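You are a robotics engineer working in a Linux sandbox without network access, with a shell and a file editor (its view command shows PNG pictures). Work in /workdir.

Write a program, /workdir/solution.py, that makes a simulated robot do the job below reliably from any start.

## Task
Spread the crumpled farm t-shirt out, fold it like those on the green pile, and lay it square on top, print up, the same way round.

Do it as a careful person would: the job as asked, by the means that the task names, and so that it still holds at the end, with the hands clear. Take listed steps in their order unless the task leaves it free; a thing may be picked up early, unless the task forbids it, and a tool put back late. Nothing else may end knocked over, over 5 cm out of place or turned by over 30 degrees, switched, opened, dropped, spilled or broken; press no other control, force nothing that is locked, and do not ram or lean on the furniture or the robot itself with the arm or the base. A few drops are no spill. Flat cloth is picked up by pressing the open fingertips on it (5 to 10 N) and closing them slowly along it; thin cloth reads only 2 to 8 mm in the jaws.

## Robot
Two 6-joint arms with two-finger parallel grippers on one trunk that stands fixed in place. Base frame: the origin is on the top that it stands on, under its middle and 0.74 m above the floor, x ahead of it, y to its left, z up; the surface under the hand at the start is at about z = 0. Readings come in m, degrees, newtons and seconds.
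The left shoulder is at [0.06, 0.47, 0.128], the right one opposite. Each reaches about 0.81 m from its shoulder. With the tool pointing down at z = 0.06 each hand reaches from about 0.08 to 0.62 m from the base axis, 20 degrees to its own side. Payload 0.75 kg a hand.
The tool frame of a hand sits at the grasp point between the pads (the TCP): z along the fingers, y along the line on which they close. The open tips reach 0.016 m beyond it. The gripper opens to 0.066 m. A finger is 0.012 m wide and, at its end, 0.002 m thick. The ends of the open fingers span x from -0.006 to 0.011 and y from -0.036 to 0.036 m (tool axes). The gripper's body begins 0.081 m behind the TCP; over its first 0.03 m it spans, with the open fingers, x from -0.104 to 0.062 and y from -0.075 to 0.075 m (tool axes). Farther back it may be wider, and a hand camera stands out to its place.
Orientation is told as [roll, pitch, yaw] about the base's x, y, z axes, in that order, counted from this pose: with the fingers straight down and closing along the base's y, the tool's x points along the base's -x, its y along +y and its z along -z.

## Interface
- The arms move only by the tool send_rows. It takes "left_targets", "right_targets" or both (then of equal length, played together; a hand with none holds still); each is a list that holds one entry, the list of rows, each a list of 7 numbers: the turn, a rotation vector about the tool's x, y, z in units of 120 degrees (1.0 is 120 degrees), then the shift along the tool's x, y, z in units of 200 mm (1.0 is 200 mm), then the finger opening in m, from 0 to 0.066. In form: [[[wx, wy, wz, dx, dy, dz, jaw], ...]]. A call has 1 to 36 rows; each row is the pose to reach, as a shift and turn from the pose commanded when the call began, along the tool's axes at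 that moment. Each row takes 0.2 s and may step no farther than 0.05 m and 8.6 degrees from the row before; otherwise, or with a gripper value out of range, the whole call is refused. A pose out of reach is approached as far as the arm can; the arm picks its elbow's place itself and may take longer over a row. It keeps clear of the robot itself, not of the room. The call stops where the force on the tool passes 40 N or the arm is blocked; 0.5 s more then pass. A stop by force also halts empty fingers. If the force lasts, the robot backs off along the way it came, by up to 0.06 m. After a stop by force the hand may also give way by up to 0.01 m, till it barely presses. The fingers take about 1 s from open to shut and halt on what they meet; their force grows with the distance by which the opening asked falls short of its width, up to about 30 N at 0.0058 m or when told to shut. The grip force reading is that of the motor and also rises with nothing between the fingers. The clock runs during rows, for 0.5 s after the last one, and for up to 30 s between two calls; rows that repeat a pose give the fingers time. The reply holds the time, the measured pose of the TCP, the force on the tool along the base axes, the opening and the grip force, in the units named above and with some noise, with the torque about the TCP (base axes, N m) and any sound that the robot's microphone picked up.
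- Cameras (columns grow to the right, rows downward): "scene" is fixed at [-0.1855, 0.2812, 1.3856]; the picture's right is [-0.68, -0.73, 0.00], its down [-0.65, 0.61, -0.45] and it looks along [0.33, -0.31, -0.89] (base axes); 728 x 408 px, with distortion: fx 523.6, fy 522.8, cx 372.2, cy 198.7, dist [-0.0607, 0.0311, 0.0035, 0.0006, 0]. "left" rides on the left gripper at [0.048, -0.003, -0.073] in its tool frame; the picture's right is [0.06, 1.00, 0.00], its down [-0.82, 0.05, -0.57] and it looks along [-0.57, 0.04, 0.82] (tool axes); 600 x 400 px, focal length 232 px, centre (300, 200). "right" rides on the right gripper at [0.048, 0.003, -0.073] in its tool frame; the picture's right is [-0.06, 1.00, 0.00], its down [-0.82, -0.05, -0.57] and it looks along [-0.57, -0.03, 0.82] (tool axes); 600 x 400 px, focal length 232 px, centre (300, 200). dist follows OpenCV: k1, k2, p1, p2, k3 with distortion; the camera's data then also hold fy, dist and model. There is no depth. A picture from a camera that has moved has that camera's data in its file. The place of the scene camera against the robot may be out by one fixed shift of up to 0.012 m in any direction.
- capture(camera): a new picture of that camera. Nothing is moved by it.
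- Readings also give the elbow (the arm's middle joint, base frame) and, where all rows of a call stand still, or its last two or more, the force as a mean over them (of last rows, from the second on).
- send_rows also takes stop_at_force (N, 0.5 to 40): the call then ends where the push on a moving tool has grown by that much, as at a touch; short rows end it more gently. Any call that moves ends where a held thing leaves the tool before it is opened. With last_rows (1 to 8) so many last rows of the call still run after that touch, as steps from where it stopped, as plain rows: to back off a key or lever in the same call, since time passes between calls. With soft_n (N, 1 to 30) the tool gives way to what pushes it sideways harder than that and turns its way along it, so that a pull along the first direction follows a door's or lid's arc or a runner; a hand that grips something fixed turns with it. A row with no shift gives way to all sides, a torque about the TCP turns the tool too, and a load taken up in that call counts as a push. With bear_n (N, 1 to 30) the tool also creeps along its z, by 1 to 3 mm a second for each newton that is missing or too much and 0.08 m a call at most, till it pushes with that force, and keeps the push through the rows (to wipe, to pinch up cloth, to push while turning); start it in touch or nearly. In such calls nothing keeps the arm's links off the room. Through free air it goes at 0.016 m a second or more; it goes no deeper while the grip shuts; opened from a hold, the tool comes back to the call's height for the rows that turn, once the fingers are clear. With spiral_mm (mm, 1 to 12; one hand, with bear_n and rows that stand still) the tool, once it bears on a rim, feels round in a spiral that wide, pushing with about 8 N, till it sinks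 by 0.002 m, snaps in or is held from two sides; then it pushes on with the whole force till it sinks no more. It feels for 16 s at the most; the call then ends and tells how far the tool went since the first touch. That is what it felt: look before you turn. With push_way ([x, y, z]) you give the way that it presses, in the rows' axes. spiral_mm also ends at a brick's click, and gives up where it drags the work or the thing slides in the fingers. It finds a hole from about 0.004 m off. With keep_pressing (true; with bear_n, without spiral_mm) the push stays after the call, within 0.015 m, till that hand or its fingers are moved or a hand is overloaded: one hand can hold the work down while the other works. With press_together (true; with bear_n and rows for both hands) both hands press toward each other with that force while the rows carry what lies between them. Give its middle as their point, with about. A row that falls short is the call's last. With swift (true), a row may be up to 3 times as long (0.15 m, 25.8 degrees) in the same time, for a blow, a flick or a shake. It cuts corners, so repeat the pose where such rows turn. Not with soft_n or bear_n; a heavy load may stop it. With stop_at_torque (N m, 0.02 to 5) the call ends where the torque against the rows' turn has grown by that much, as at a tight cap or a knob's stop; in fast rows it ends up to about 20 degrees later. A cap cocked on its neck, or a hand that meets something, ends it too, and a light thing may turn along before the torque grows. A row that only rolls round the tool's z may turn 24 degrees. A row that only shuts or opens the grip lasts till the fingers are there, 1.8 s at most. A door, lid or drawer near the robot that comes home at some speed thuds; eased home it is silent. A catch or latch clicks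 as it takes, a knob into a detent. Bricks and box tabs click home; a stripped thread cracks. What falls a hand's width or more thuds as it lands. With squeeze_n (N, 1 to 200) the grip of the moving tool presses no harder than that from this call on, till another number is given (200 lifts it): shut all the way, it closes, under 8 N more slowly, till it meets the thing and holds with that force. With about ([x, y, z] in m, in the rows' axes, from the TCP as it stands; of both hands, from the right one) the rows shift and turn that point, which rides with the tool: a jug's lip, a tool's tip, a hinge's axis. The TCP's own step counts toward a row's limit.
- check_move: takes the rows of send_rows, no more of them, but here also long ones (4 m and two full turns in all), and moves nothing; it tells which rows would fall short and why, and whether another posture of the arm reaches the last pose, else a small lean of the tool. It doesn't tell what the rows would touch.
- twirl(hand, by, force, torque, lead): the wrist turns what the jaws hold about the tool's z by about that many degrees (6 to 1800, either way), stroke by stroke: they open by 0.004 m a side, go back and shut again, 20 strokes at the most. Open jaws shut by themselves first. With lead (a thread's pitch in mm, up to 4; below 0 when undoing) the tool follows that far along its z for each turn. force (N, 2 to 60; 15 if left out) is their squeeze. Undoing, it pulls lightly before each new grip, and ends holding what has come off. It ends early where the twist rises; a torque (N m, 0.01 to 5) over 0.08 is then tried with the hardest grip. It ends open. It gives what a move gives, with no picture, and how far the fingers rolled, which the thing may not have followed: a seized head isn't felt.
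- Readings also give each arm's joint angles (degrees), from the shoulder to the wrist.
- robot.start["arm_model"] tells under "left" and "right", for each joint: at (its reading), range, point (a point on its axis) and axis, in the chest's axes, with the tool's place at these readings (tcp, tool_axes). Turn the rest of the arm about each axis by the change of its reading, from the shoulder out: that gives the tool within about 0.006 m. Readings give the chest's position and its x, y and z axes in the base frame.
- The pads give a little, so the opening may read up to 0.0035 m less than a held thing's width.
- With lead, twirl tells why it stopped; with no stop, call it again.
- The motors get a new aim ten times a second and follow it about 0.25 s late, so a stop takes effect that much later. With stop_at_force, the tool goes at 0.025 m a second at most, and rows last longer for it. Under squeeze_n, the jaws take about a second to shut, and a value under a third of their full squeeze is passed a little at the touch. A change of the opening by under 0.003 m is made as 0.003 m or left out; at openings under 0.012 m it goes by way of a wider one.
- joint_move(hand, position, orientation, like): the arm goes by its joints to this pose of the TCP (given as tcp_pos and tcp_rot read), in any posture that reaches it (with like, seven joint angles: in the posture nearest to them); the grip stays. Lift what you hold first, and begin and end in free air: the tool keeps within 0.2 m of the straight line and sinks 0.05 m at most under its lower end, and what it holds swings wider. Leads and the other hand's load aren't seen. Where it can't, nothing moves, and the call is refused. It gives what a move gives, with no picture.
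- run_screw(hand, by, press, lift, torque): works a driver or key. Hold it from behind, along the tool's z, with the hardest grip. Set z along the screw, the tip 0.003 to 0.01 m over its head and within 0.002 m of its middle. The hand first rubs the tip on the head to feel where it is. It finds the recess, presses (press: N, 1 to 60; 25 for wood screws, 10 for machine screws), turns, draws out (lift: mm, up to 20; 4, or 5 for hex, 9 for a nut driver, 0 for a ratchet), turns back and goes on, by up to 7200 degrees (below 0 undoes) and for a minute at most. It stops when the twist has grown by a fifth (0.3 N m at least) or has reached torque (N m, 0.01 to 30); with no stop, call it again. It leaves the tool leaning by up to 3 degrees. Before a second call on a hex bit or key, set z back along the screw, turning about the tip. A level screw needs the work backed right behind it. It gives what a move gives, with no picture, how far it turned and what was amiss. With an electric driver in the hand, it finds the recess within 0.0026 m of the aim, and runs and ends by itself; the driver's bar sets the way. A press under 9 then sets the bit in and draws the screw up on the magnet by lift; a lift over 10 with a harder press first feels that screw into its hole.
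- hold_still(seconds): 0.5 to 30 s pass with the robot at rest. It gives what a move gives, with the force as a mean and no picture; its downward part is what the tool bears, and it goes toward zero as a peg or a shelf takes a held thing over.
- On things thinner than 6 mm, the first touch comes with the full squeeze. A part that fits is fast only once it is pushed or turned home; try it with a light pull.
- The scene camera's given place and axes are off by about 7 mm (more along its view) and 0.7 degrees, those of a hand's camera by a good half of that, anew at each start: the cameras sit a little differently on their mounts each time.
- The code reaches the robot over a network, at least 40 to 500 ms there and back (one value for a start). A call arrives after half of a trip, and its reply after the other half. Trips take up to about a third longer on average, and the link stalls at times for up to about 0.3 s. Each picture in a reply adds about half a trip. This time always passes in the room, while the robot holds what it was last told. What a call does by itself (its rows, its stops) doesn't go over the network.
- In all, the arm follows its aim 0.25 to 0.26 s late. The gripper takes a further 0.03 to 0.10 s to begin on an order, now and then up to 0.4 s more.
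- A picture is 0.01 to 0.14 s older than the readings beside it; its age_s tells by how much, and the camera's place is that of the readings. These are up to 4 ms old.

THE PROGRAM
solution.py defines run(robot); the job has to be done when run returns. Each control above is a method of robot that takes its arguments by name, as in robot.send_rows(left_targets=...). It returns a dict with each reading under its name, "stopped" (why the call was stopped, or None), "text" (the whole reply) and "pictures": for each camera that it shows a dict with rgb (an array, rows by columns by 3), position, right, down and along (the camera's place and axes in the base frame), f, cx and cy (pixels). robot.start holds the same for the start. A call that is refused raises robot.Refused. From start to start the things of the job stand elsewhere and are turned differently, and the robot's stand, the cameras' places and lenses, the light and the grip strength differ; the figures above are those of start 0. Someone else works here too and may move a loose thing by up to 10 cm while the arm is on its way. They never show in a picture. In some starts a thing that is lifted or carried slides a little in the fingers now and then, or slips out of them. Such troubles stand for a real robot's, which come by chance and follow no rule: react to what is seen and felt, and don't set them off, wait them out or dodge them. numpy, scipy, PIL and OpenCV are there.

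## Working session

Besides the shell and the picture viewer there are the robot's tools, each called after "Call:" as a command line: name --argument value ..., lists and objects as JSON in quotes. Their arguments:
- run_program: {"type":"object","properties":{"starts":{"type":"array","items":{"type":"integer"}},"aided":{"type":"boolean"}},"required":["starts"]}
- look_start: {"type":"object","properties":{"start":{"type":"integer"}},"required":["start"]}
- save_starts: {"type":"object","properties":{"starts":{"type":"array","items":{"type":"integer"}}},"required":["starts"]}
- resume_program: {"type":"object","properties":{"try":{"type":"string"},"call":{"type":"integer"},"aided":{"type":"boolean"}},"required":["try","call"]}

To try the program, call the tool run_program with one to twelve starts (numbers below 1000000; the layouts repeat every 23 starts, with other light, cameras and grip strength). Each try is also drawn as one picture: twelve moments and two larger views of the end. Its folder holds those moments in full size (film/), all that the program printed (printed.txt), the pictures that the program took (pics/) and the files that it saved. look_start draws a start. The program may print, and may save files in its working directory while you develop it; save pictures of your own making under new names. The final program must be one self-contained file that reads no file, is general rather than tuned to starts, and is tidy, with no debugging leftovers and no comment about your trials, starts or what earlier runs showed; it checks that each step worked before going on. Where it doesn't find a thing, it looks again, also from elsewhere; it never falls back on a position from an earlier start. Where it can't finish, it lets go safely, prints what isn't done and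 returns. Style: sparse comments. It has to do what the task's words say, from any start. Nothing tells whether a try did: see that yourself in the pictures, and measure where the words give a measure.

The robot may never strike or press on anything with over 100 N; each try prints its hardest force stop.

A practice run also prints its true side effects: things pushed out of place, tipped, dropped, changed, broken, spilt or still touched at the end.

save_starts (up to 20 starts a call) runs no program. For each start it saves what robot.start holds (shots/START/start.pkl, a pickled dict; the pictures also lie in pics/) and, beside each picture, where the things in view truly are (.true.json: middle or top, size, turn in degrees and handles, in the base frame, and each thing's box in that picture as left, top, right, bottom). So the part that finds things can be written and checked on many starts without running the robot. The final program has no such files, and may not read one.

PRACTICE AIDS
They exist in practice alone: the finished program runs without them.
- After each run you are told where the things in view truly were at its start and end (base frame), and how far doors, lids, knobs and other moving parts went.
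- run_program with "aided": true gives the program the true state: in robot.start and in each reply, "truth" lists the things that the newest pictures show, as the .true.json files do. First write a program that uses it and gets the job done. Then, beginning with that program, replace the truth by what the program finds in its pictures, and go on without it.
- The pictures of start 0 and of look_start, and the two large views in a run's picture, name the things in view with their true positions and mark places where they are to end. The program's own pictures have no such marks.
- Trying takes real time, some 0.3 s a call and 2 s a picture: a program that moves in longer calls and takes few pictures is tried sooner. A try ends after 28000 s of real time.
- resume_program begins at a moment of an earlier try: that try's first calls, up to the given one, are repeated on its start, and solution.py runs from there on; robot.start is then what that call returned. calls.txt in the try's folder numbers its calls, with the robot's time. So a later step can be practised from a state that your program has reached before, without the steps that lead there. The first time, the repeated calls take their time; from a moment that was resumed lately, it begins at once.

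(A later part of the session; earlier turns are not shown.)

View /workdir/v/a.jpg

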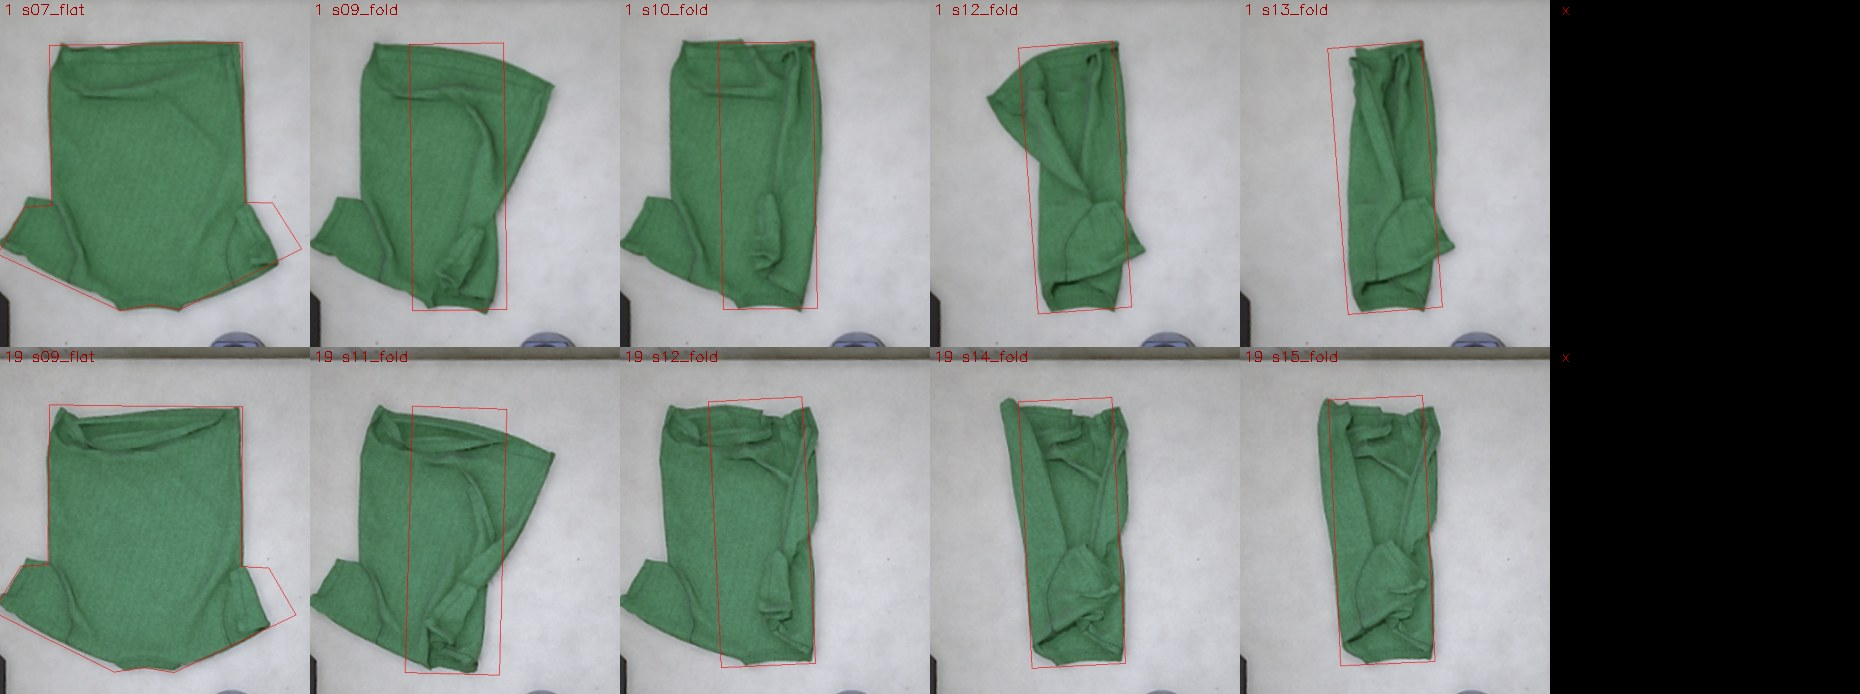

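```bash
cd /workdir && wc -l dev/*.py && cat dev/e12.py
```

```text
   220 dev/a_arms.py
   280 dev/a_base.py
   135 dev/b_hands.py
    96 dev/b_view.py
   180 dev/c_hands.py
   167 dev/c_hands_e7.py
    43 dev/d_print.py
   122 dev/d_shape.py
    52 dev/dbg.py
    16 dev/dry.py
   418 dev/e10.py
   416 dev/e11.py
   483 dev/e12.py
    47 dev/e2.py
    64 dev/e3.py
    87 dev/e4.py
    88 dev/e5.py
   158 dev/e6.py
   269 dev/e7.py
   334 dev/e8.py
   410 dev/e9.py
    39 dev/fake.py
    87 dev/lib0.py
  1077 dev/solution_015.py
    45 dev/x1.py
  5333 total
MID = 0.135
HALF = 0.076
LOOP = 0.024
SIDE_OF = {"left": 1, "right": -1}

def shirt_mask(W, z=0.004):
    W.look(z)
    m = W.view.cloth & ~W.pile
    lab, n = ndimage.label(grown(grown(m, -0.003), 0.003))
    return lab == 1 + np.argmax(np.bincount(lab.ravel())[1:])

def mark(W, name, extra=(), lines=()):
    snap(W.view, name, [], list(lines) + [np.array([t[0], t[0] + 0.04 * t[1]]) for t in extra])

def boxline(f, half):
    return f.table(np.array([[1, 1], [1, -1], [-1, -1], [-1, 1], [1, 1]]) * half)

def tip_grip(W, h, t, inset=0.013, opening=0.045, yaw=None, slack=45):
    yaw = heading(t[1]) if yaw is None else yaw
    for s in (slack, 90):
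        g = W.grip(h, t[0] + inset * t[1], [yaw, yaw + 180], s, opening)
        if g.room > 0.002: break
    g.inward = t[1]
    return g

def edge_grip(W, h, edge, inward, yaws, bite=0.017, opening=0.036, slack=0, dip=0):
    return W.grip(h, edge + (bite - opening / 2) * inward, yaws, slack, opening, opening / 2 * inward, dip * inward)

def pinch_sides(W, edges, yaw, thick=0.0, **k):
    A = W.arms
    inward = unit(edges["left"] - edges["right"])
    yaws = [heading(inward) - 90 + yaw]
    r = W.pinch(edge_grip(W, "right", edges["right"], inward, yaws, **k), thick)
    if length(edges["left"] - edges["right"]) < 0.25:
        p = A.aim["right"]
        A.go({"right": pose(p[:2] - 0.005 * inward, p[2] + 0.004, lean=max(p[LEAN], 28))})
    return length(W.pinch(edge_grip(W, "left", edges["left"], -inward, yaws, **k), thick) - r)

def pair(x, d, y=MID):
    return {h: np.array([x, y + s * d / 2]) for h, s in SIDE_OF.items()}

def both(W, places, z, **k):
    return {h: W.at(h, places[h], z, **{n: v[h] if isinstance(v, dict) else v for n, v in k.items()}) for h in HANDS}

def stretch_lay(W, tl, tr, d, top, sleeves=False):
    A = W.arms
    W.pinch(tip_grip(W, "right", tr)); W.pinch(tip_grip(W, "left", tl))
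    yaw = {"left": np.clip(A.aim["left"][YAW], -110, 20), "right": np.clip(A.aim["right"][YAW], 40, 130)}
    y = 0.115 if sleeves else MID
    A.go({h: W.drawn_back(h, 0.12) for h in HANDS}, both(W, pair(0.25, d, y), 0.4, lean=20, yaw=yaw))
    while d < top:
        d += 0.02
        A.go(both(W, pair(0.25, d, y), 0.4))
        F = (A.now["right_force"][1] - A.now["left_force"][1]) / 2
        if F > 5.2:
            d -= 0.02
            break
    log(f"   STRETCH d={d:.3f}")
    W.check(HANDS)
    if sleeves:
        A.go(both(W, pair(0.12, d, y), 0.41), {"left": pose(), "rows": 4}, step=0.033)
        A.go(*W.lay(pair(0.12, d, y), pair(W.wall - 0.115, d, MID), 0.38), step=0.1, swift=True)
    else:
        A.go(both(W, pair(0.16, d), 0.39), {"left": pose(), "rows": 4}, *W.lay(pair(0.16, d), pair(0.46, d), 0.28), step=0.033)
    W.let_go(HANDS); W.park()

def hem_lay(W, cl, cr):
    A = W.arms
    up = -left_of(unit(cl - cr))
    pinch_sides(W, {"left": cl + 0.016 * up, "right": cr + 0.016 * up}, 180, slack=8, bite=0.019, opening=0.038)
    d, x0, x1 = 0.306, 0.065, min(W.wall, 0.6) - 0.112
    half = {"left": -90, "right": 90}
    A.go({h: pose(z=0.12) for h in HANDS}, both(W, pair(0.25, d - 0.02), 0.475, lean=20, side=0, yaw=half))
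    A.go(both(W, pair(x0, d), 0.475), {"left": pose(), "rows": 4}, step=0.033)
    log("   HEMGAP", round(A.measured("left")[1] - A.measured("right")[1], 3), (A.now["right_force"][1] - A.now["left_force"][1]) / 2)
    A.go(*W.lay(pair(x0, d), pair(x1, d), 0.41, yaw={h: ([0.87, 1], [half[h], 0.1 * half[h]]) for h in HANDS}), step=0.11, swift=True)
    W.let_go(HANDS, 0.03, {h: [0, 0.02 * s] for h, s in SIDE_OF.items()}); W.park()

def draw_out(W, g):
    A = W.arms
    W.pinch(g)
    a, b = np.array([0.35, 0.52]), np.array([0.35, -0.02])
    legs = W.lay({"left": a}, {"left": b}, 0.48, lean={"left": ([0, 1], [50, 0])})
    A.go({"left": W.drawn_back("left", 0.15)}, {"left": W.at("left", (0.33, 0.33), 0.45, lean=30, yaw=-40)}, {"left": W.at("left", a, 0.58, lean=60)}, {"left": pose(), "rows": 5}, *legs, step=0.042)
    W.let_go(["left"]); W.park()
    T = tips(shirt_mask(W))
    tr, tl = min(T, key=lambda t: length(t[0] - b)), max(T, key=lambda t: length(t[0] - b))
    mark(W, "line", [tl, tr])
    stretch_lay(W, tl, tr, min(length(tl[0] - tr[0]) - 0.01, 0.48), 0.53)

def spread(W):
    shapes, before, stuck = FoldedShapes(), None, 0
    for k in range(9):
        m = shirt_mask(W); T = tips(m); ring = outline(m)
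        stuck = stuck + 1 if before is not None and overlap(m, before) > 0.9 else 0
        before = m
        frame, fit = fit_flat(m, range(160, 201, 10))
        q, C, clear = shapes.fit(m)
        log("state", round(fit, 2), round(frame.angle), round(q, 2), clear, (W.view.orange & m).sum(), stuck)
        first, plans = lobes(m), []
        if fit > 0.77 and abs(wrap(frame.angle - 180)) < 20:
            mark(W, "flat", [], [frame.table(np.vstack([SHIRT, SHIRT[:1]]))])
            uv = frame.own(ring)
            middle = uv[abs(uv[:, 1]) < 0.1, 0]
            long = np.percentile(middle, 90) - np.percentile(middle, 30)
            ends = [outermost(frame, m, s, 0.27, 0.39) for s in (-1, 1)]
            log("   FLAT", long.round(3), np.round(ends, 3).tolist())
            sleeves = [(frame.table(e), -s * frame.across) for e, s in zip(ends, (-1, 1))]
            if (W.view.orange & m).sum() < 30:
                if fit > 0.86 and long > 0.395 and min(abs(e[1]) for e in ends) > V["sleeve"] - 0.012 * max(k - 3, 0) or k > 6:
                    return frame
                plans.append((stretch_lay, *sleeves, min(0.43, length(ends[0] - ends[1]) + 0.01), 0.465, True))
            first = sleeves
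        elif q > 0.82:
            near = [min(T, key=lambda t: length(t[0] - c)) for c in C]
            for i in HEM:
                if length(near[i][0] - C[i]) > 0.025:
                    near[i] = ring[length(ring - C[i]).argmin()], unit(GRID[m].mean(0) - C[i]), 90
            err = np.array([length(t[0] - c) for t, c in zip(near, C)])
            edge = np.linspace(near[0][0], near[1][0], 9)
            straight = cKDTree(ring).query(edge)[0].max() < 0.025 and 0.25 < length(edge[0] - edge[-1]) < 0.35
            log("err", np.round(err, 3), straight)
            hem, sleeves = (sorted([near[i] for i in two], key=lambda t: -t[0][1]) for two in (HEM, SLEEVES))
            if clear[HEM].all() and err[HEM].max() < 0.05 and straight:
                plans.append((hem_lay, hem[0][0], hem[1][0]))
            if clear[SLEEVES].all() and err[SLEEVES].max() < 0.07:
                plans.append((stretch_lay, *sleeves, 0.43, 0.465, True))
            mark(W, "laid", hem + sleeves, shapes.parts)
            first = [near[i] for i in (2, 3, 0, 1) if clear[i] and err[i] < 0.03] + first
        else:
            mark(W, "heap", first[:1])
        plans += [(draw_out, g) for g in (tip_grip(W, "left", t) for t in first + T) if g.room > 0]
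        safely(W, *plans[stuck % len(plans)])

def outermost(frame, m, side, u0, u1, slant=0.0):
    uv = frame.own(outline(m)); uv = uv[(uv[:, 0] > u0) & (uv[:, 0] < u1)]
    return uv[(side * uv[:, 1] + slant * uv[:, 0]).argmax()]

def recover(W, e):
    log("trouble", e)
    A = W.arms
    moves = (lambda: A.go({h: pose(jaw=0.04) for h in HANDS}, exact=True),
             lambda: A.go({h: pose(A.aim[h][:2] + 0.03 * outward(h, A.aim[h]) * (length(A.aim[h][:2] - SHOULDER[h][:2]) < 0.25), max(A.aim[h][2], 0.09) + 0.02) for h in HANDS}, anyway=True),
             lambda: W.park(["left"]), lambda: W.park(["right"]), W.park)
    for move in moves:
        try: move()
        except Trouble as e: log("   still", e)

def safely(W, f, *a, **k):
    try:
        f(W, *a, **k)
        return True
    except Trouble as e:
        recover(W, e)

def free_edges(W):
    """Points of the cloth's outline that border on bare table."""
    labels, n = ndimage.label(grown(grown(W.view.cloth & ~W.pile, -0.003), 0.003))
    ring = np.vstack([outline(labels == i) for i in 1 + np.flatnonzero(np.bincount(labels.ravel())[1:] > 150)])
    c, r = np.round(to_cell(ring)).astype(int).T
    return ring[~grown(W.view.dark | ~W.view.seen | W.pile, 0.008)[r, c]]

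def follow(frame, before, points, side):
    """The frame, moved along with the half of the outline that is not being folded."""
    kept = frame.own(before)
    tree = cKDTree(kept[side * kept[:, 1] < 0.06])
    q = [*frame.table([0.25, 0]), frame.angle]
    def moved(q): return Frame(q[:2] - 0.25 * direction(q[2]), q[2])
    for scale in (0.015, 0.004):
        uv = moved(q).own(points)
        use = side * uv[:, 1] < 0.045
        weight = np.interp(uv[use, 0], [0.1, 0.3], [0.5, 1])
        q = optimize.least_squares(lambda q: weight * tree.query(moved(q).own(points[use]))[0], q, x_scale=[0.01, 0.01, 2], loss="cauchy", f_scale=scale).x
    return moved(q)

def edge_at(frame, points, side, u0, u1):
    uv = frame.own(points) * [1, side]
    v = uv[(uv[:, 0] > u0) & (uv[:, 0] < u1) & (uv[:, 1] > 0.04), 1]
    return np.median(v) if len(v) > 4 else np.nan

def profile(name, frame, points, side):
    log("   PROFILE", name, side, frame.origin.round(3), round(frame.angle, 1), ' '.join('%4.0f' % (1000 * edge_at(frame, points, side, u - 0.015, u + 0.015)) for u in (0.03, 0.1, 0.17, 0.22, 0.27, 0.32, 0.37)))

def carry_over(W, g, end):
    A, h = W.arms, "left"
    W.pinch(g)
    way, reach = unit(end - g.xy), length(end - g.xy)
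    out = outward(h, g.xy + W.shift[h])
    first = g.pose[LEAN] * out + g.pose[SIDE] * left_of(out)
    legs = []
    for a in np.radians(np.arange(30, 181, 30)):
        t = (1 - np.cos(a)) / 2
        legs.append({h: W.at(h, g.xy + t * reach * way, 0.02 + 0.014 * t + 0.38 * reach * np.sin(a), toward=(1 - t) * first - t * 40 * way)})
    A.go(*legs, step=0.03)
    W.check([h])
    return way

def guide(frame):
    return [frame.table([[0, -HALF], [0.43, -HALF], [0.43, HALF], [0, HALF], [0, -HALF]])]

def fold_sleeve(W, frame, side, m):
    A, h, out = W.arms, "left", side * frame.across
    uv = outermost(frame, m, side, 0.27, 0.37)
    log("   sleeve", side, uv.round(3))
    HALF = V["half"]
    if abs(uv[1]) < HALF + 0.02: return
    g = tip_grip(W, h, (frame.table(uv), -out), inset=0.009, opening=0.034, slack=16)
    carry_over(W, g, frame.table([uv[0] + 0.012, side * (2 * HALF - abs(uv[1]) + 0.048 + 0.01 * side)]))
    for k in range(2):
        W.look(0.007); points = free_edges(W)
        now = follow(frame, outline(m), points, side)
        profile("held", now, points, side); mark(W, "held", [], guide(now))
        more = edge_at(now, points, side, 0.27, 0.39) - HALF
        if not more > 0.006 or k: break
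        p, by = A.aim[h].copy(), -min(1.8 * more, 0.05) * out
        A.go({h: pose(p[:2] + 0.3 * by, 0.06)}, {h: pose(p[:2] + by, 0.055)}, {h: pose(p[:2] + by, p[2])}, step=0.02)
    W.let_go([h], 0.026, {h: -0.016 * out}); W.park([h])

def fold_hem(W, frame, side, m):
    h, out = "left", side * frame.across
    uv = outermost(frame, m, side, -0.03, 0.08, -0.6)
    log("   hem", side, uv.round(3))
    if abs(uv[1]) < HALF + 0.012: return
    g = edge_grip(W, h, frame.table(uv) - 0.012 * out, frame.along, [frame.angle - 270], slack=24)
    carry_over(W, g, frame.table([0.01 - 0.012 * side, side * (V["half"] - 0.044 + 0.012 * side)]))
    W.let_go([h], 0.026, {h: -0.016 * out}); W.park([h])

def fold_rest(W, frame, side, m):
    h, out = "left", side * frame.across
    uv = outermost(frame, m, side, -0.03, 0.42)
    if abs(uv[1]) < HALF + 0.035: return True
    log("   rest", side, uv.round(3))
    g = tip_grip(W, h, (frame.table(uv), -out), inset=0.009, opening=0.034, slack=16)
    carry_over(W, g, frame.table([uv[0], side * (2 * HALF - abs(uv[1]) + 0.009)]))
    W.let_go([h], 0.026, {h: -0.016 * out}); W.park([h])

def side_folds(W, frame):
    m = shirt_mask(W, 0.007)
    for side in (1, -1):
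        for f in (fold_sleeve, fold_hem, fold_rest):
            try:
                if f(W, frame, side, m): continue
            except Trouble as e:
                recover(W, e)
            before, m = outline(m), shirt_mask(W, 0.007)
            frame = follow(frame, before, outline(m), side)
            profile(f.__name__, frame, outline(m), side); mark(W, "fold", [], guide(frame))
    profile("strip", frame, outline(m), 1)
    return frame

def side_edges(m, box, u):
    uv = box.own(outline(m)); band = uv[abs(uv[:, 0] - u) < 0.008]
    if not (band[:, 1] > 0).any() or not (band[:, 1] < 0).any(): raise Trouble("the edges are not in view")
    return {h: box.table([u, np.median(band[s * band[:, 1] > 0, 1])]) for h, s in SIDE_OF.items()}

def find_pile(W):
    return fit_box(View(W.view.pic, 0.02).cloth & View(W.view.pic, 0.031).cloth & W.pile)

def end_at(m, box, sign, v=0.0, width=0.05):
    uv = box.own(outline(m)); u = uv[(abs(uv[:, 1] - v) < width) & (sign * uv[:, 0] > 0), 0]
    if len(u) < 3: raise Trouble("the end is not in view")
    return sign * np.percentile(sign * u, 70)

def settle_shift(W, h, xy):
    now = W.arms.measured(h)
    W.shift[h] = now[:2] + V["tip"] * orientation(h, now)[:2, 2] - xy

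def take_sides(W, m, box, sign, gap, thick, bite=0.018, opening=0.036, dip=4):
    A = W.arms
    u = end_at(m, box, sign) - sign * gap
    edges = side_edges(m, box, u)
    if sign < 0:
        A.go({"left": W.at("left", edges["left"] + [0.08, 0.14], 0.15, yaw=-100, lean=0), "right": W.at("right", edges["right"] + [0.05, -0.02], 0.13, yaw=100, lean=10)})
    inward = unit(edges["left"] - edges["right"])
    got = {}
    for h in ("right", "left"):
        got[h] = W.pinch(edge_grip(W, h, edges[h], -SIDE_OF[h] * inward, [heading(inward) + 90 * -sign], bite, opening, 8, dip), thick)
        settle_shift(W, h, got[h])
        if h == "right":
            A.go({h: W.at(h, W.place(h) - 0.005 * inward, A.aim[h][2] + 0.005, 26 * inward + 0.85 * pitch(W, h, box) * box.along)})
    return {h: box.own(got[h]) for h in HANDS}

def near_end(view, frame, v0, v1, reach=0.19):
    """Where the cloth ends toward the robot, between two places across the frame."""
    middle, half = frame.moved(v=(v0 + v1) / 2), [reach, (v1 - v0) / 2]
    cloth, hidden = sampled(view.cloth, middle, half) > 0.5, sampled(grown(view.dark, 0.006), middle, half) > 0.5
    last = len(cloth) - 1 - cloth[::-1].argmax(0)
    free = cloth.any(0) & ~hidden[last, np.arange(len(last))]
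    return reach - CELL * (np.median(last[free]) + 0.5) if free.sum() > 5 else np.nan

def half_fold(W):
    A = W.arms
    m, box = seen_box(W, "STRIP", 0.007)
    neck, hem = end_at(m, box, -1), end_at(m, box, 1)
    got = take_sides(W, m, box, -1, 0.042, 0.006)
    u0, v0 = np.mean([got[h] for h in HANDS], 0)
    v1 = box.own(sum(side_edges(m, box, hem - 0.06).values()) / 2)[1]
    gap = u0 - neck
    u1 = neck + 0.456 - gap
    d = got["left"][1] - got["right"][1] + 0.026
    yaw0 = {h: A.aim[h][YAW] for h in HANDS}
    back = np.clip(box.table([neck, v0])[0] - (W.wall - 0.52), 0, 0.06)
    u0, u1 = u0 - back, u1 - back
    def leg(t, z, rolled):
        leg = {h: W.at(h, box.table([u0 + t * (u1 - u0), v0 + t * (v1 - v0) + s * d / 2]), z, yaw=yaw0[h] + rolled * (box.angle - yaw0[h]),
                       toward=-s * 32 * box.across + 18 * t * box.along) for h, s in SIDE_OF.items()}
        for h in HANDS: leg[h][2] += 0.03 * length(leg[h][:2] - SHOULDER[h][:2]) * (0.4 if z < 0.05 else 1)
        return leg
    A.go(leg(0, 0.028, 0), step=0.03)
    W.check(HANDS)
    top = V["top"]
    way = {0.19: [(0.15, 0.113), (0.42, 0.189), (0.68, 0.163), (0.86, 0.098)], 0.135: [(0.12, 0.09), (0.35, 0.135), (0.64, 0.128), (0.86, 0.09)],
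           0.085: [(0.09, 0.065), (0.3, 0.088), (0.6, 0.082), (0.83, 0.07)]}[top] + [(0.95, 0.055)]
    t0 = A.now["clock"]
    A.go(*[leg(t, z, r) for (t, z), r in zip(way, [0.09, 0.19, 0.29, 0.39, 0.49])], step=0.138, swift=True)
    log("   FLIGHT", round(A.now["clock"] - t0, 1), "gap", round(d, 3), [W.lag(h).round(3) for h in HANDS])
    A.go(leg(0.97, 0.048, 1))
    lag = {h: W.lag(h).clip(-0.012, 0.012) * [1, 1, 0.5] for h in HANDS}
    def down(t, z=0.036):
        last = leg(t, z, 1)
        for h in HANDS: last[h][:3] += lag[h]
        return last
    A.go(down(1), step=0.02)
    W.check(HANDS)
    W.let_go(HANDS, 0.03, {h: 0.022 * s * box.across for h, s in SIDE_OF.items()}); W.park()

def seen_box(W, name, z):
    m = shirt_mask(W, z); box, half = fit_box(m)
    log(name, box.origin.round(3), round(box.angle, 1), (2 * half).round(3), end_at(m, box, -1).round(3), end_at(m, box, 1).round(3))
    mark(W, name.lower(), [], [boxline(box, half)])
    return m, box

def transfer(W):
    A = W.arms
    m, box = seen_box(W, "PACKET", 0.012); half = fit_box(m)[1]
    pile, size = find_pile(W)
    pile_end = near_end(View(W.view.pic, 0.01), pile, 0, 0.06)
    printed, alike = W.print.find(View(W.view.pic, 0.035), box, 0.07, 180)
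    printed, alike = W.print.find(View(W.view.pic, 0.035), printed, 0.01, 3)
    log("PILE", pile.origin.round(3), round(pile.angle, 1), (2 * size).round(3), "print", box.offset(printed).round(3), round(alike, 2))
    if abs(box.offset(printed)[2]) > 30: raise Trouble("the shirt is not folded print up")
    u = 0.022 - half[0]
    edges = {h: e - 0.004 * box.along for h, e in side_edges(m, box, u + 0.004).items()}
    inward = unit(edges["left"] - edges["right"])
    yaw = {"left": 0, "right": 180}
    got = {}
    for h, dip in (("right", 13), ("left", 19)):
        got[h] = W.pinch(edge_grip(W, h, edges[h], -SIDE_OF[h] * inward, [heading(inward) - 90 + yaw[h]], 0.025, 0.042, 8, dip), 0.016)
        if h == "right":
            p = A.aim[h]; A.go({h: pose(p[:2] - 0.005 * inward, p[2] + 0.004, lean=max(p[LEAN], 22))})
    d = length(got["left"] - got["right"]) + 0.012
    plain = np.r_[u, box.own((edges["left"] + edges["right"]) / 2)[1], 0]
    hold = plain.copy()
    def held(f, z, right, left, sag=0.0):
        grips = f.moved(*hold)
        leg = {h: W.at(h, grips.table([0, s * d / 2]), z + sag * droop, toward=-s * lean * f.across, yaw=f.angle + yaw[h])
               for (h, s), lean, droop in zip(SIDE_OF.items(), (left, right), (0.022, 0.007))}
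        leg["right"][1] = max(leg["right"][1], -0.322)
        return leg
    def steer(name, f, z):
        W.look(z); mark(W, name, [], [boxline(pile, size), boxline(f, half)])
        now, alike = W.print.find(W.view, f.moved(*box.offset(printed)))
        now = now.moved(*printed.offset(box))
        log("   SEEN", name, f.offset(now).round(3), round(alike, 2), "hold", (hold - plain).round(3), [np.degrees(np.arcsin(orientation(h, A.aim[h])[:2, 2])).round() for h in HANDS])
        if alike > 0.55:
            hold[:] = plain + (now.offset(f.moved(*hold)) - plain).clip([-0.03, -0.025, -18], [0.03, 0.025, 18])
    ahead = max(-box.own(pile.origin)[0], size[0] + half[0] + 0.035)
    start = pile.moved(min(ahead, W.wall - 0.03 - half[0] - pile.origin[0]))
    mid = Frame([start.origin[0], (box.origin[1] + start.origin[1]) / 2], pile.angle)
    A.go(held(box, 0.04, 18, 22), held(mid, 0.043, 14, 28), held(start, 0.046, 0, 40), step=0.025)
    W.check(HANDS)
    steer("slid", start, 0.04)
    def over(past): return pile.moved(size[0] - past - u)
    high = V["high"]
    first = held(over(-0.02), high, 0, 38, 1)
    hold[2] += 4
    A.go(first, held(over(0.055 + 0.6 * (high - 0.042)), high, -3, 36, 1), held(pile.moved(0.04), 0.078, -6, 36, 0.8), step=0.135, swift=True)
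    W.check(HANDS)
    steer("short", pile.moved(0.04), 0.077)
    drift = near_end(View(W.view.pic, 0.01), pile, 0, 0.06) - pile_end
    log("   DRIFT", round(drift, 3))
    if -0.06 < drift < -0.005: pile = pile.moved(drift)
    A.go(held(pile.moved(0.017), 0.074, -6, 36, 0.8), step=0.015)
    steer("near", pile.moved(0.017), 0.077)
    A.go(held(pile, 0.068, -6, 36, 0.8), step=0.015)
    steer("there", pile, 0.077)
    p = A.aim["right"].copy(); q = A.aim["left"].copy()
    A.go({"left": pose(q[:2] + 0.01 * pile.across, jaw=0.03), "right": pose(jaw=0.03), "rows": 4}, {"left": pose(q[:2] + 0.02 * pile.across, q[2] + 0.003), "right": pose(z=p[2] + 0.012), "rows": 3}, exact=True)
    A.go({"left": pose(q[:2] + 0.04 * pile.across, q[2] + 0.04), "right": pose(p[:2] + [0.012, 0.003], p[2] + 0.045)}, {"left": pose(q[:2] + [0.06, 0.08], 0.16), "right": pose(p[:2] + [0.1, 0], 0.15)}, anyway=True); W.park()
    steer("done", pile, 0.077)
    W.look(0.05); mark(W, "end", [], [boxline(pile, size)])

def tips_at(W, h, xy, z, toward, yaw):
    p = W.at(h, xy - 0.014 * np.sin(np.radians(toward)), z, toward=toward, yaw=yaw)
    p[2] += 0.03 * length(p[:2] - SHOULDER[h][:2]) * (0.4 if z < 0.05 else 0.8)
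    return p

def pitch(W, h, frame):
    return np.degrees(np.arcsin(orientation(h, W.arms.aim[h])[:2, 2] @ frame.along))

def trimmed(W, leg, share=(1, 1, 0.5)):
    return {h: p + np.r_[W.lag(h).clip(-0.012, 0.012) * share, 0, 0, 0, 0] for h, p in leg.items()}

def hem_over(W):
    A = W.arms
    m, box = seen_box(W, "STRIP", 0.007)
    neck, hem = end_at(m, box, -1), end_at(m, box, 1)
    v1 = box.own(sum(side_edges(m, box, neck + 0.06).values()) / 2)[1]
    got = take_sides(W, m, box, 1, 0.038, 0.006, 0.02, 0.038, 13)
    u0, v0 = np.mean([got[h] for h in HANDS], 0)
    u1 = neck + hem - u0 + 0.022
    d = got["left"][1] - got["right"][1] + 0.008
    yaw0, pitch0 = {h: A.aim[h][YAW] for h in HANDS}, {h: pitch(W, h, box) for h in HANDS}
    def leg(t, z):
        return {h: tips_at(W, h, box.table([u0 + t * (u1 - u0), v0 + t * (v1 - v0) + s * d / 2]), z,
                           -s * np.interp(t, [0, 0.15], [20, 32]) * box.across + (pitch0[h] * (1 - 1.7 * t) - 12 * t) * box.along,
                           np.interp(t, [0.05, 0.95], [yaw0[h], box.angle - 180 * s])) for h, s in SIDE_OF.items()}
    arc = [((1 - np.cos(a)) / 2, np.sin(a)) for a in np.radians([20, 50, 80, 110, 140, 162])]
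    A.go(*[leg(t, 0.022 + 0.018 * t + V["arc"] * (u0 - u1) * rise) for t, rise in arc], step=0.035)
    A.go(trimmed(W, leg(1, 0.04)), step=0.02)
    W.check(HANDS)
    W.look(0.012); mark(W, "over")
    W.let_go(HANDS, 0.03, {h: 0.022 * s * box.across for h, s in SIDE_OF.items()}); W.park()

def lay_on_pile(W):
    A = W.arms
    m, box = seen_box(W, "PACKET", 0.012); half = fit_box(m)[1]
    pile, size = find_pile(W)
    gap = V["gap"]
    tail = end_at(m, box, 1) - end_at(m, box, -1) - gap
    got = take_sides(W, m, box, -1, gap, 0.016, 0.028, 0.046, 12)
    u0, v0 = np.mean([got[h] for h in HANDS], 0)
    d = got["left"][1] - got["right"][1] + 0.006
    yaw0 = {h: A.aim[h][YAW] for h in HANDS}
    log("   HELD", round(tail, 3), round(d, 3), {h: round(pitch(W, h, box)) for h in HANDS})
    def held(f, z, pitched, left, right, rolled=1.0):
        return {h: tips_at(W, h, f.table([0, s * d / 2]), z, -s * lean * f.across + pitched * f.along, yaw0[h] + rolled * (f.angle - yaw0[h]))
                for (h, s), lean in zip(SIDE_OF.items(), (left, right))}
    top = 0.042 + tail + 0.035
    A.go(held(box.moved(u0 + 0.01, v0), 0.06, -8, 28, 28, 0), held(box.moved(u0 + 0.35 * tail, v0), 0.85 * tail, -15, 32, 32, 0.2),
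         held(box.moved(u0 + 0.7 * tail, v0), tail + 0.04, -15, 32, 32, 0.5), held(Frame([0.26, 0.0], pile.angle), top, -15, 32, 32, 1), step=0.035)
    W.check(HANDS)
    W.look(0.06); mark(W, "hang")
    aim, end = pile, size[0] - gap - 0.003
    for k in range(3):
        start = V["start"] - size[0]
        A.go(held(aim.moved(start + 0.1), top, -25, 40, 12), held(aim.moved(start), top, -38, 44, 0), step=0.035)
        lag = {h: W.lag(h).clip(-0.012, 0.012) * [0.5, 0.5, 1] for h in HANDS}
        if not k: W.look(0.06); mark(W, "above", [], [boxline(pile, size)])
        legs = [held(aim.moved(start + t * (end - start)), 0.062 + (tail - 0.012) * (1 - t ** 1.6) ** 0.62, -38 + 52 * t ** 1.5, 44 - 12 * t, 24 * t ** 2) for t in (0, 0.15, 0.35, 0.6, 0.8, 0.93, 1)]
        A.go(*[{h: p + np.r_[lag[h], 0, 0, 0, 0] for h, p in leg.items()} for leg in legs], step=0.025)
        W.check(HANDS)
        W.look(0.075); mark(W, "laid2", [], [boxline(pile, size)])
        now, alike = W.print.find(W.view, pile)
        off = pile.offset(now) + [0, 0, 2]
        log("   SEEN", k, off.round(3), round(alike, 2), "aim", pile.offset(aim).round(3), [W.lag(h).round(3) for h in HANDS])
        if alike < 0.6 or k == 2 or (k or V["once"]) and (abs(off) < [0.009, 0.008, 4]).all():
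            break
        A.go(held(aim.moved(end - 0.02), 0.12, 0, 34, 22), held(aim.moved(end - 0.07), 0.042 + tail - 0.01, -20, 40, 12), held(aim.moved(start + 0.07), top, -28, 42, 8), step=0.035)
        aim = aim.moved(*(-off).clip([-0.02, -0.02, -12], [0.02, 0.02, 12]))
    W.let_go(HANDS, 0.034, {h: 0.024 * s * pile.across for h, s in SIDE_OF.items()}); W.park()
    W.look(0.075); mark(W, "done", [], [boxline(pile, size)])
    now, alike = W.print.find(W.view, pile)
    log("   SEEN done", (pile.offset(now) + [0, 0, 2]).round(3), round(alike, 2))
    W.look(0.06); mark(W, "end", [], [boxline(pile, size)])

V = {}
def run(robot):
    robot = Spy(robot)
    W = Worker(robot); A = W.arms
    pm = [m for m in W.view.pieces() if GRID[m][:, 1].mean() < -0.1][0]
    W.pile = grown(pm, 0.006)
    pile, W.size = find_pile(W)
    W.print = Print(View(W.view.pic, 0.042), pile)
    k = variant(robot)
    B = k % 4 != 3
    V.update(top=0.135, half=(0.076, 0.081)[B and k // 4 == 1], high=0.13, tip=0.014 * B, sleeve=(0.183, 0.205)[k % 2], arc=(0.3, 0.36)[k // 2 % 2], gap=(0.05, 0.06, 0.05, 0)[k % 4], start=(0.025, 0.025, 0.04, 0)[k % 4], once=k > 5)
    log("variant", k, {n: V[n] for n in ("half", "arc", "gap", "start")})
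    frame = spread(W)
    if frame:
        side_folds(W, frame)
        if B: safely(W, hem_over) and safely(W, lay_on_pile)
        else: safely(W, half_fold) and safely(W, transfer)
```

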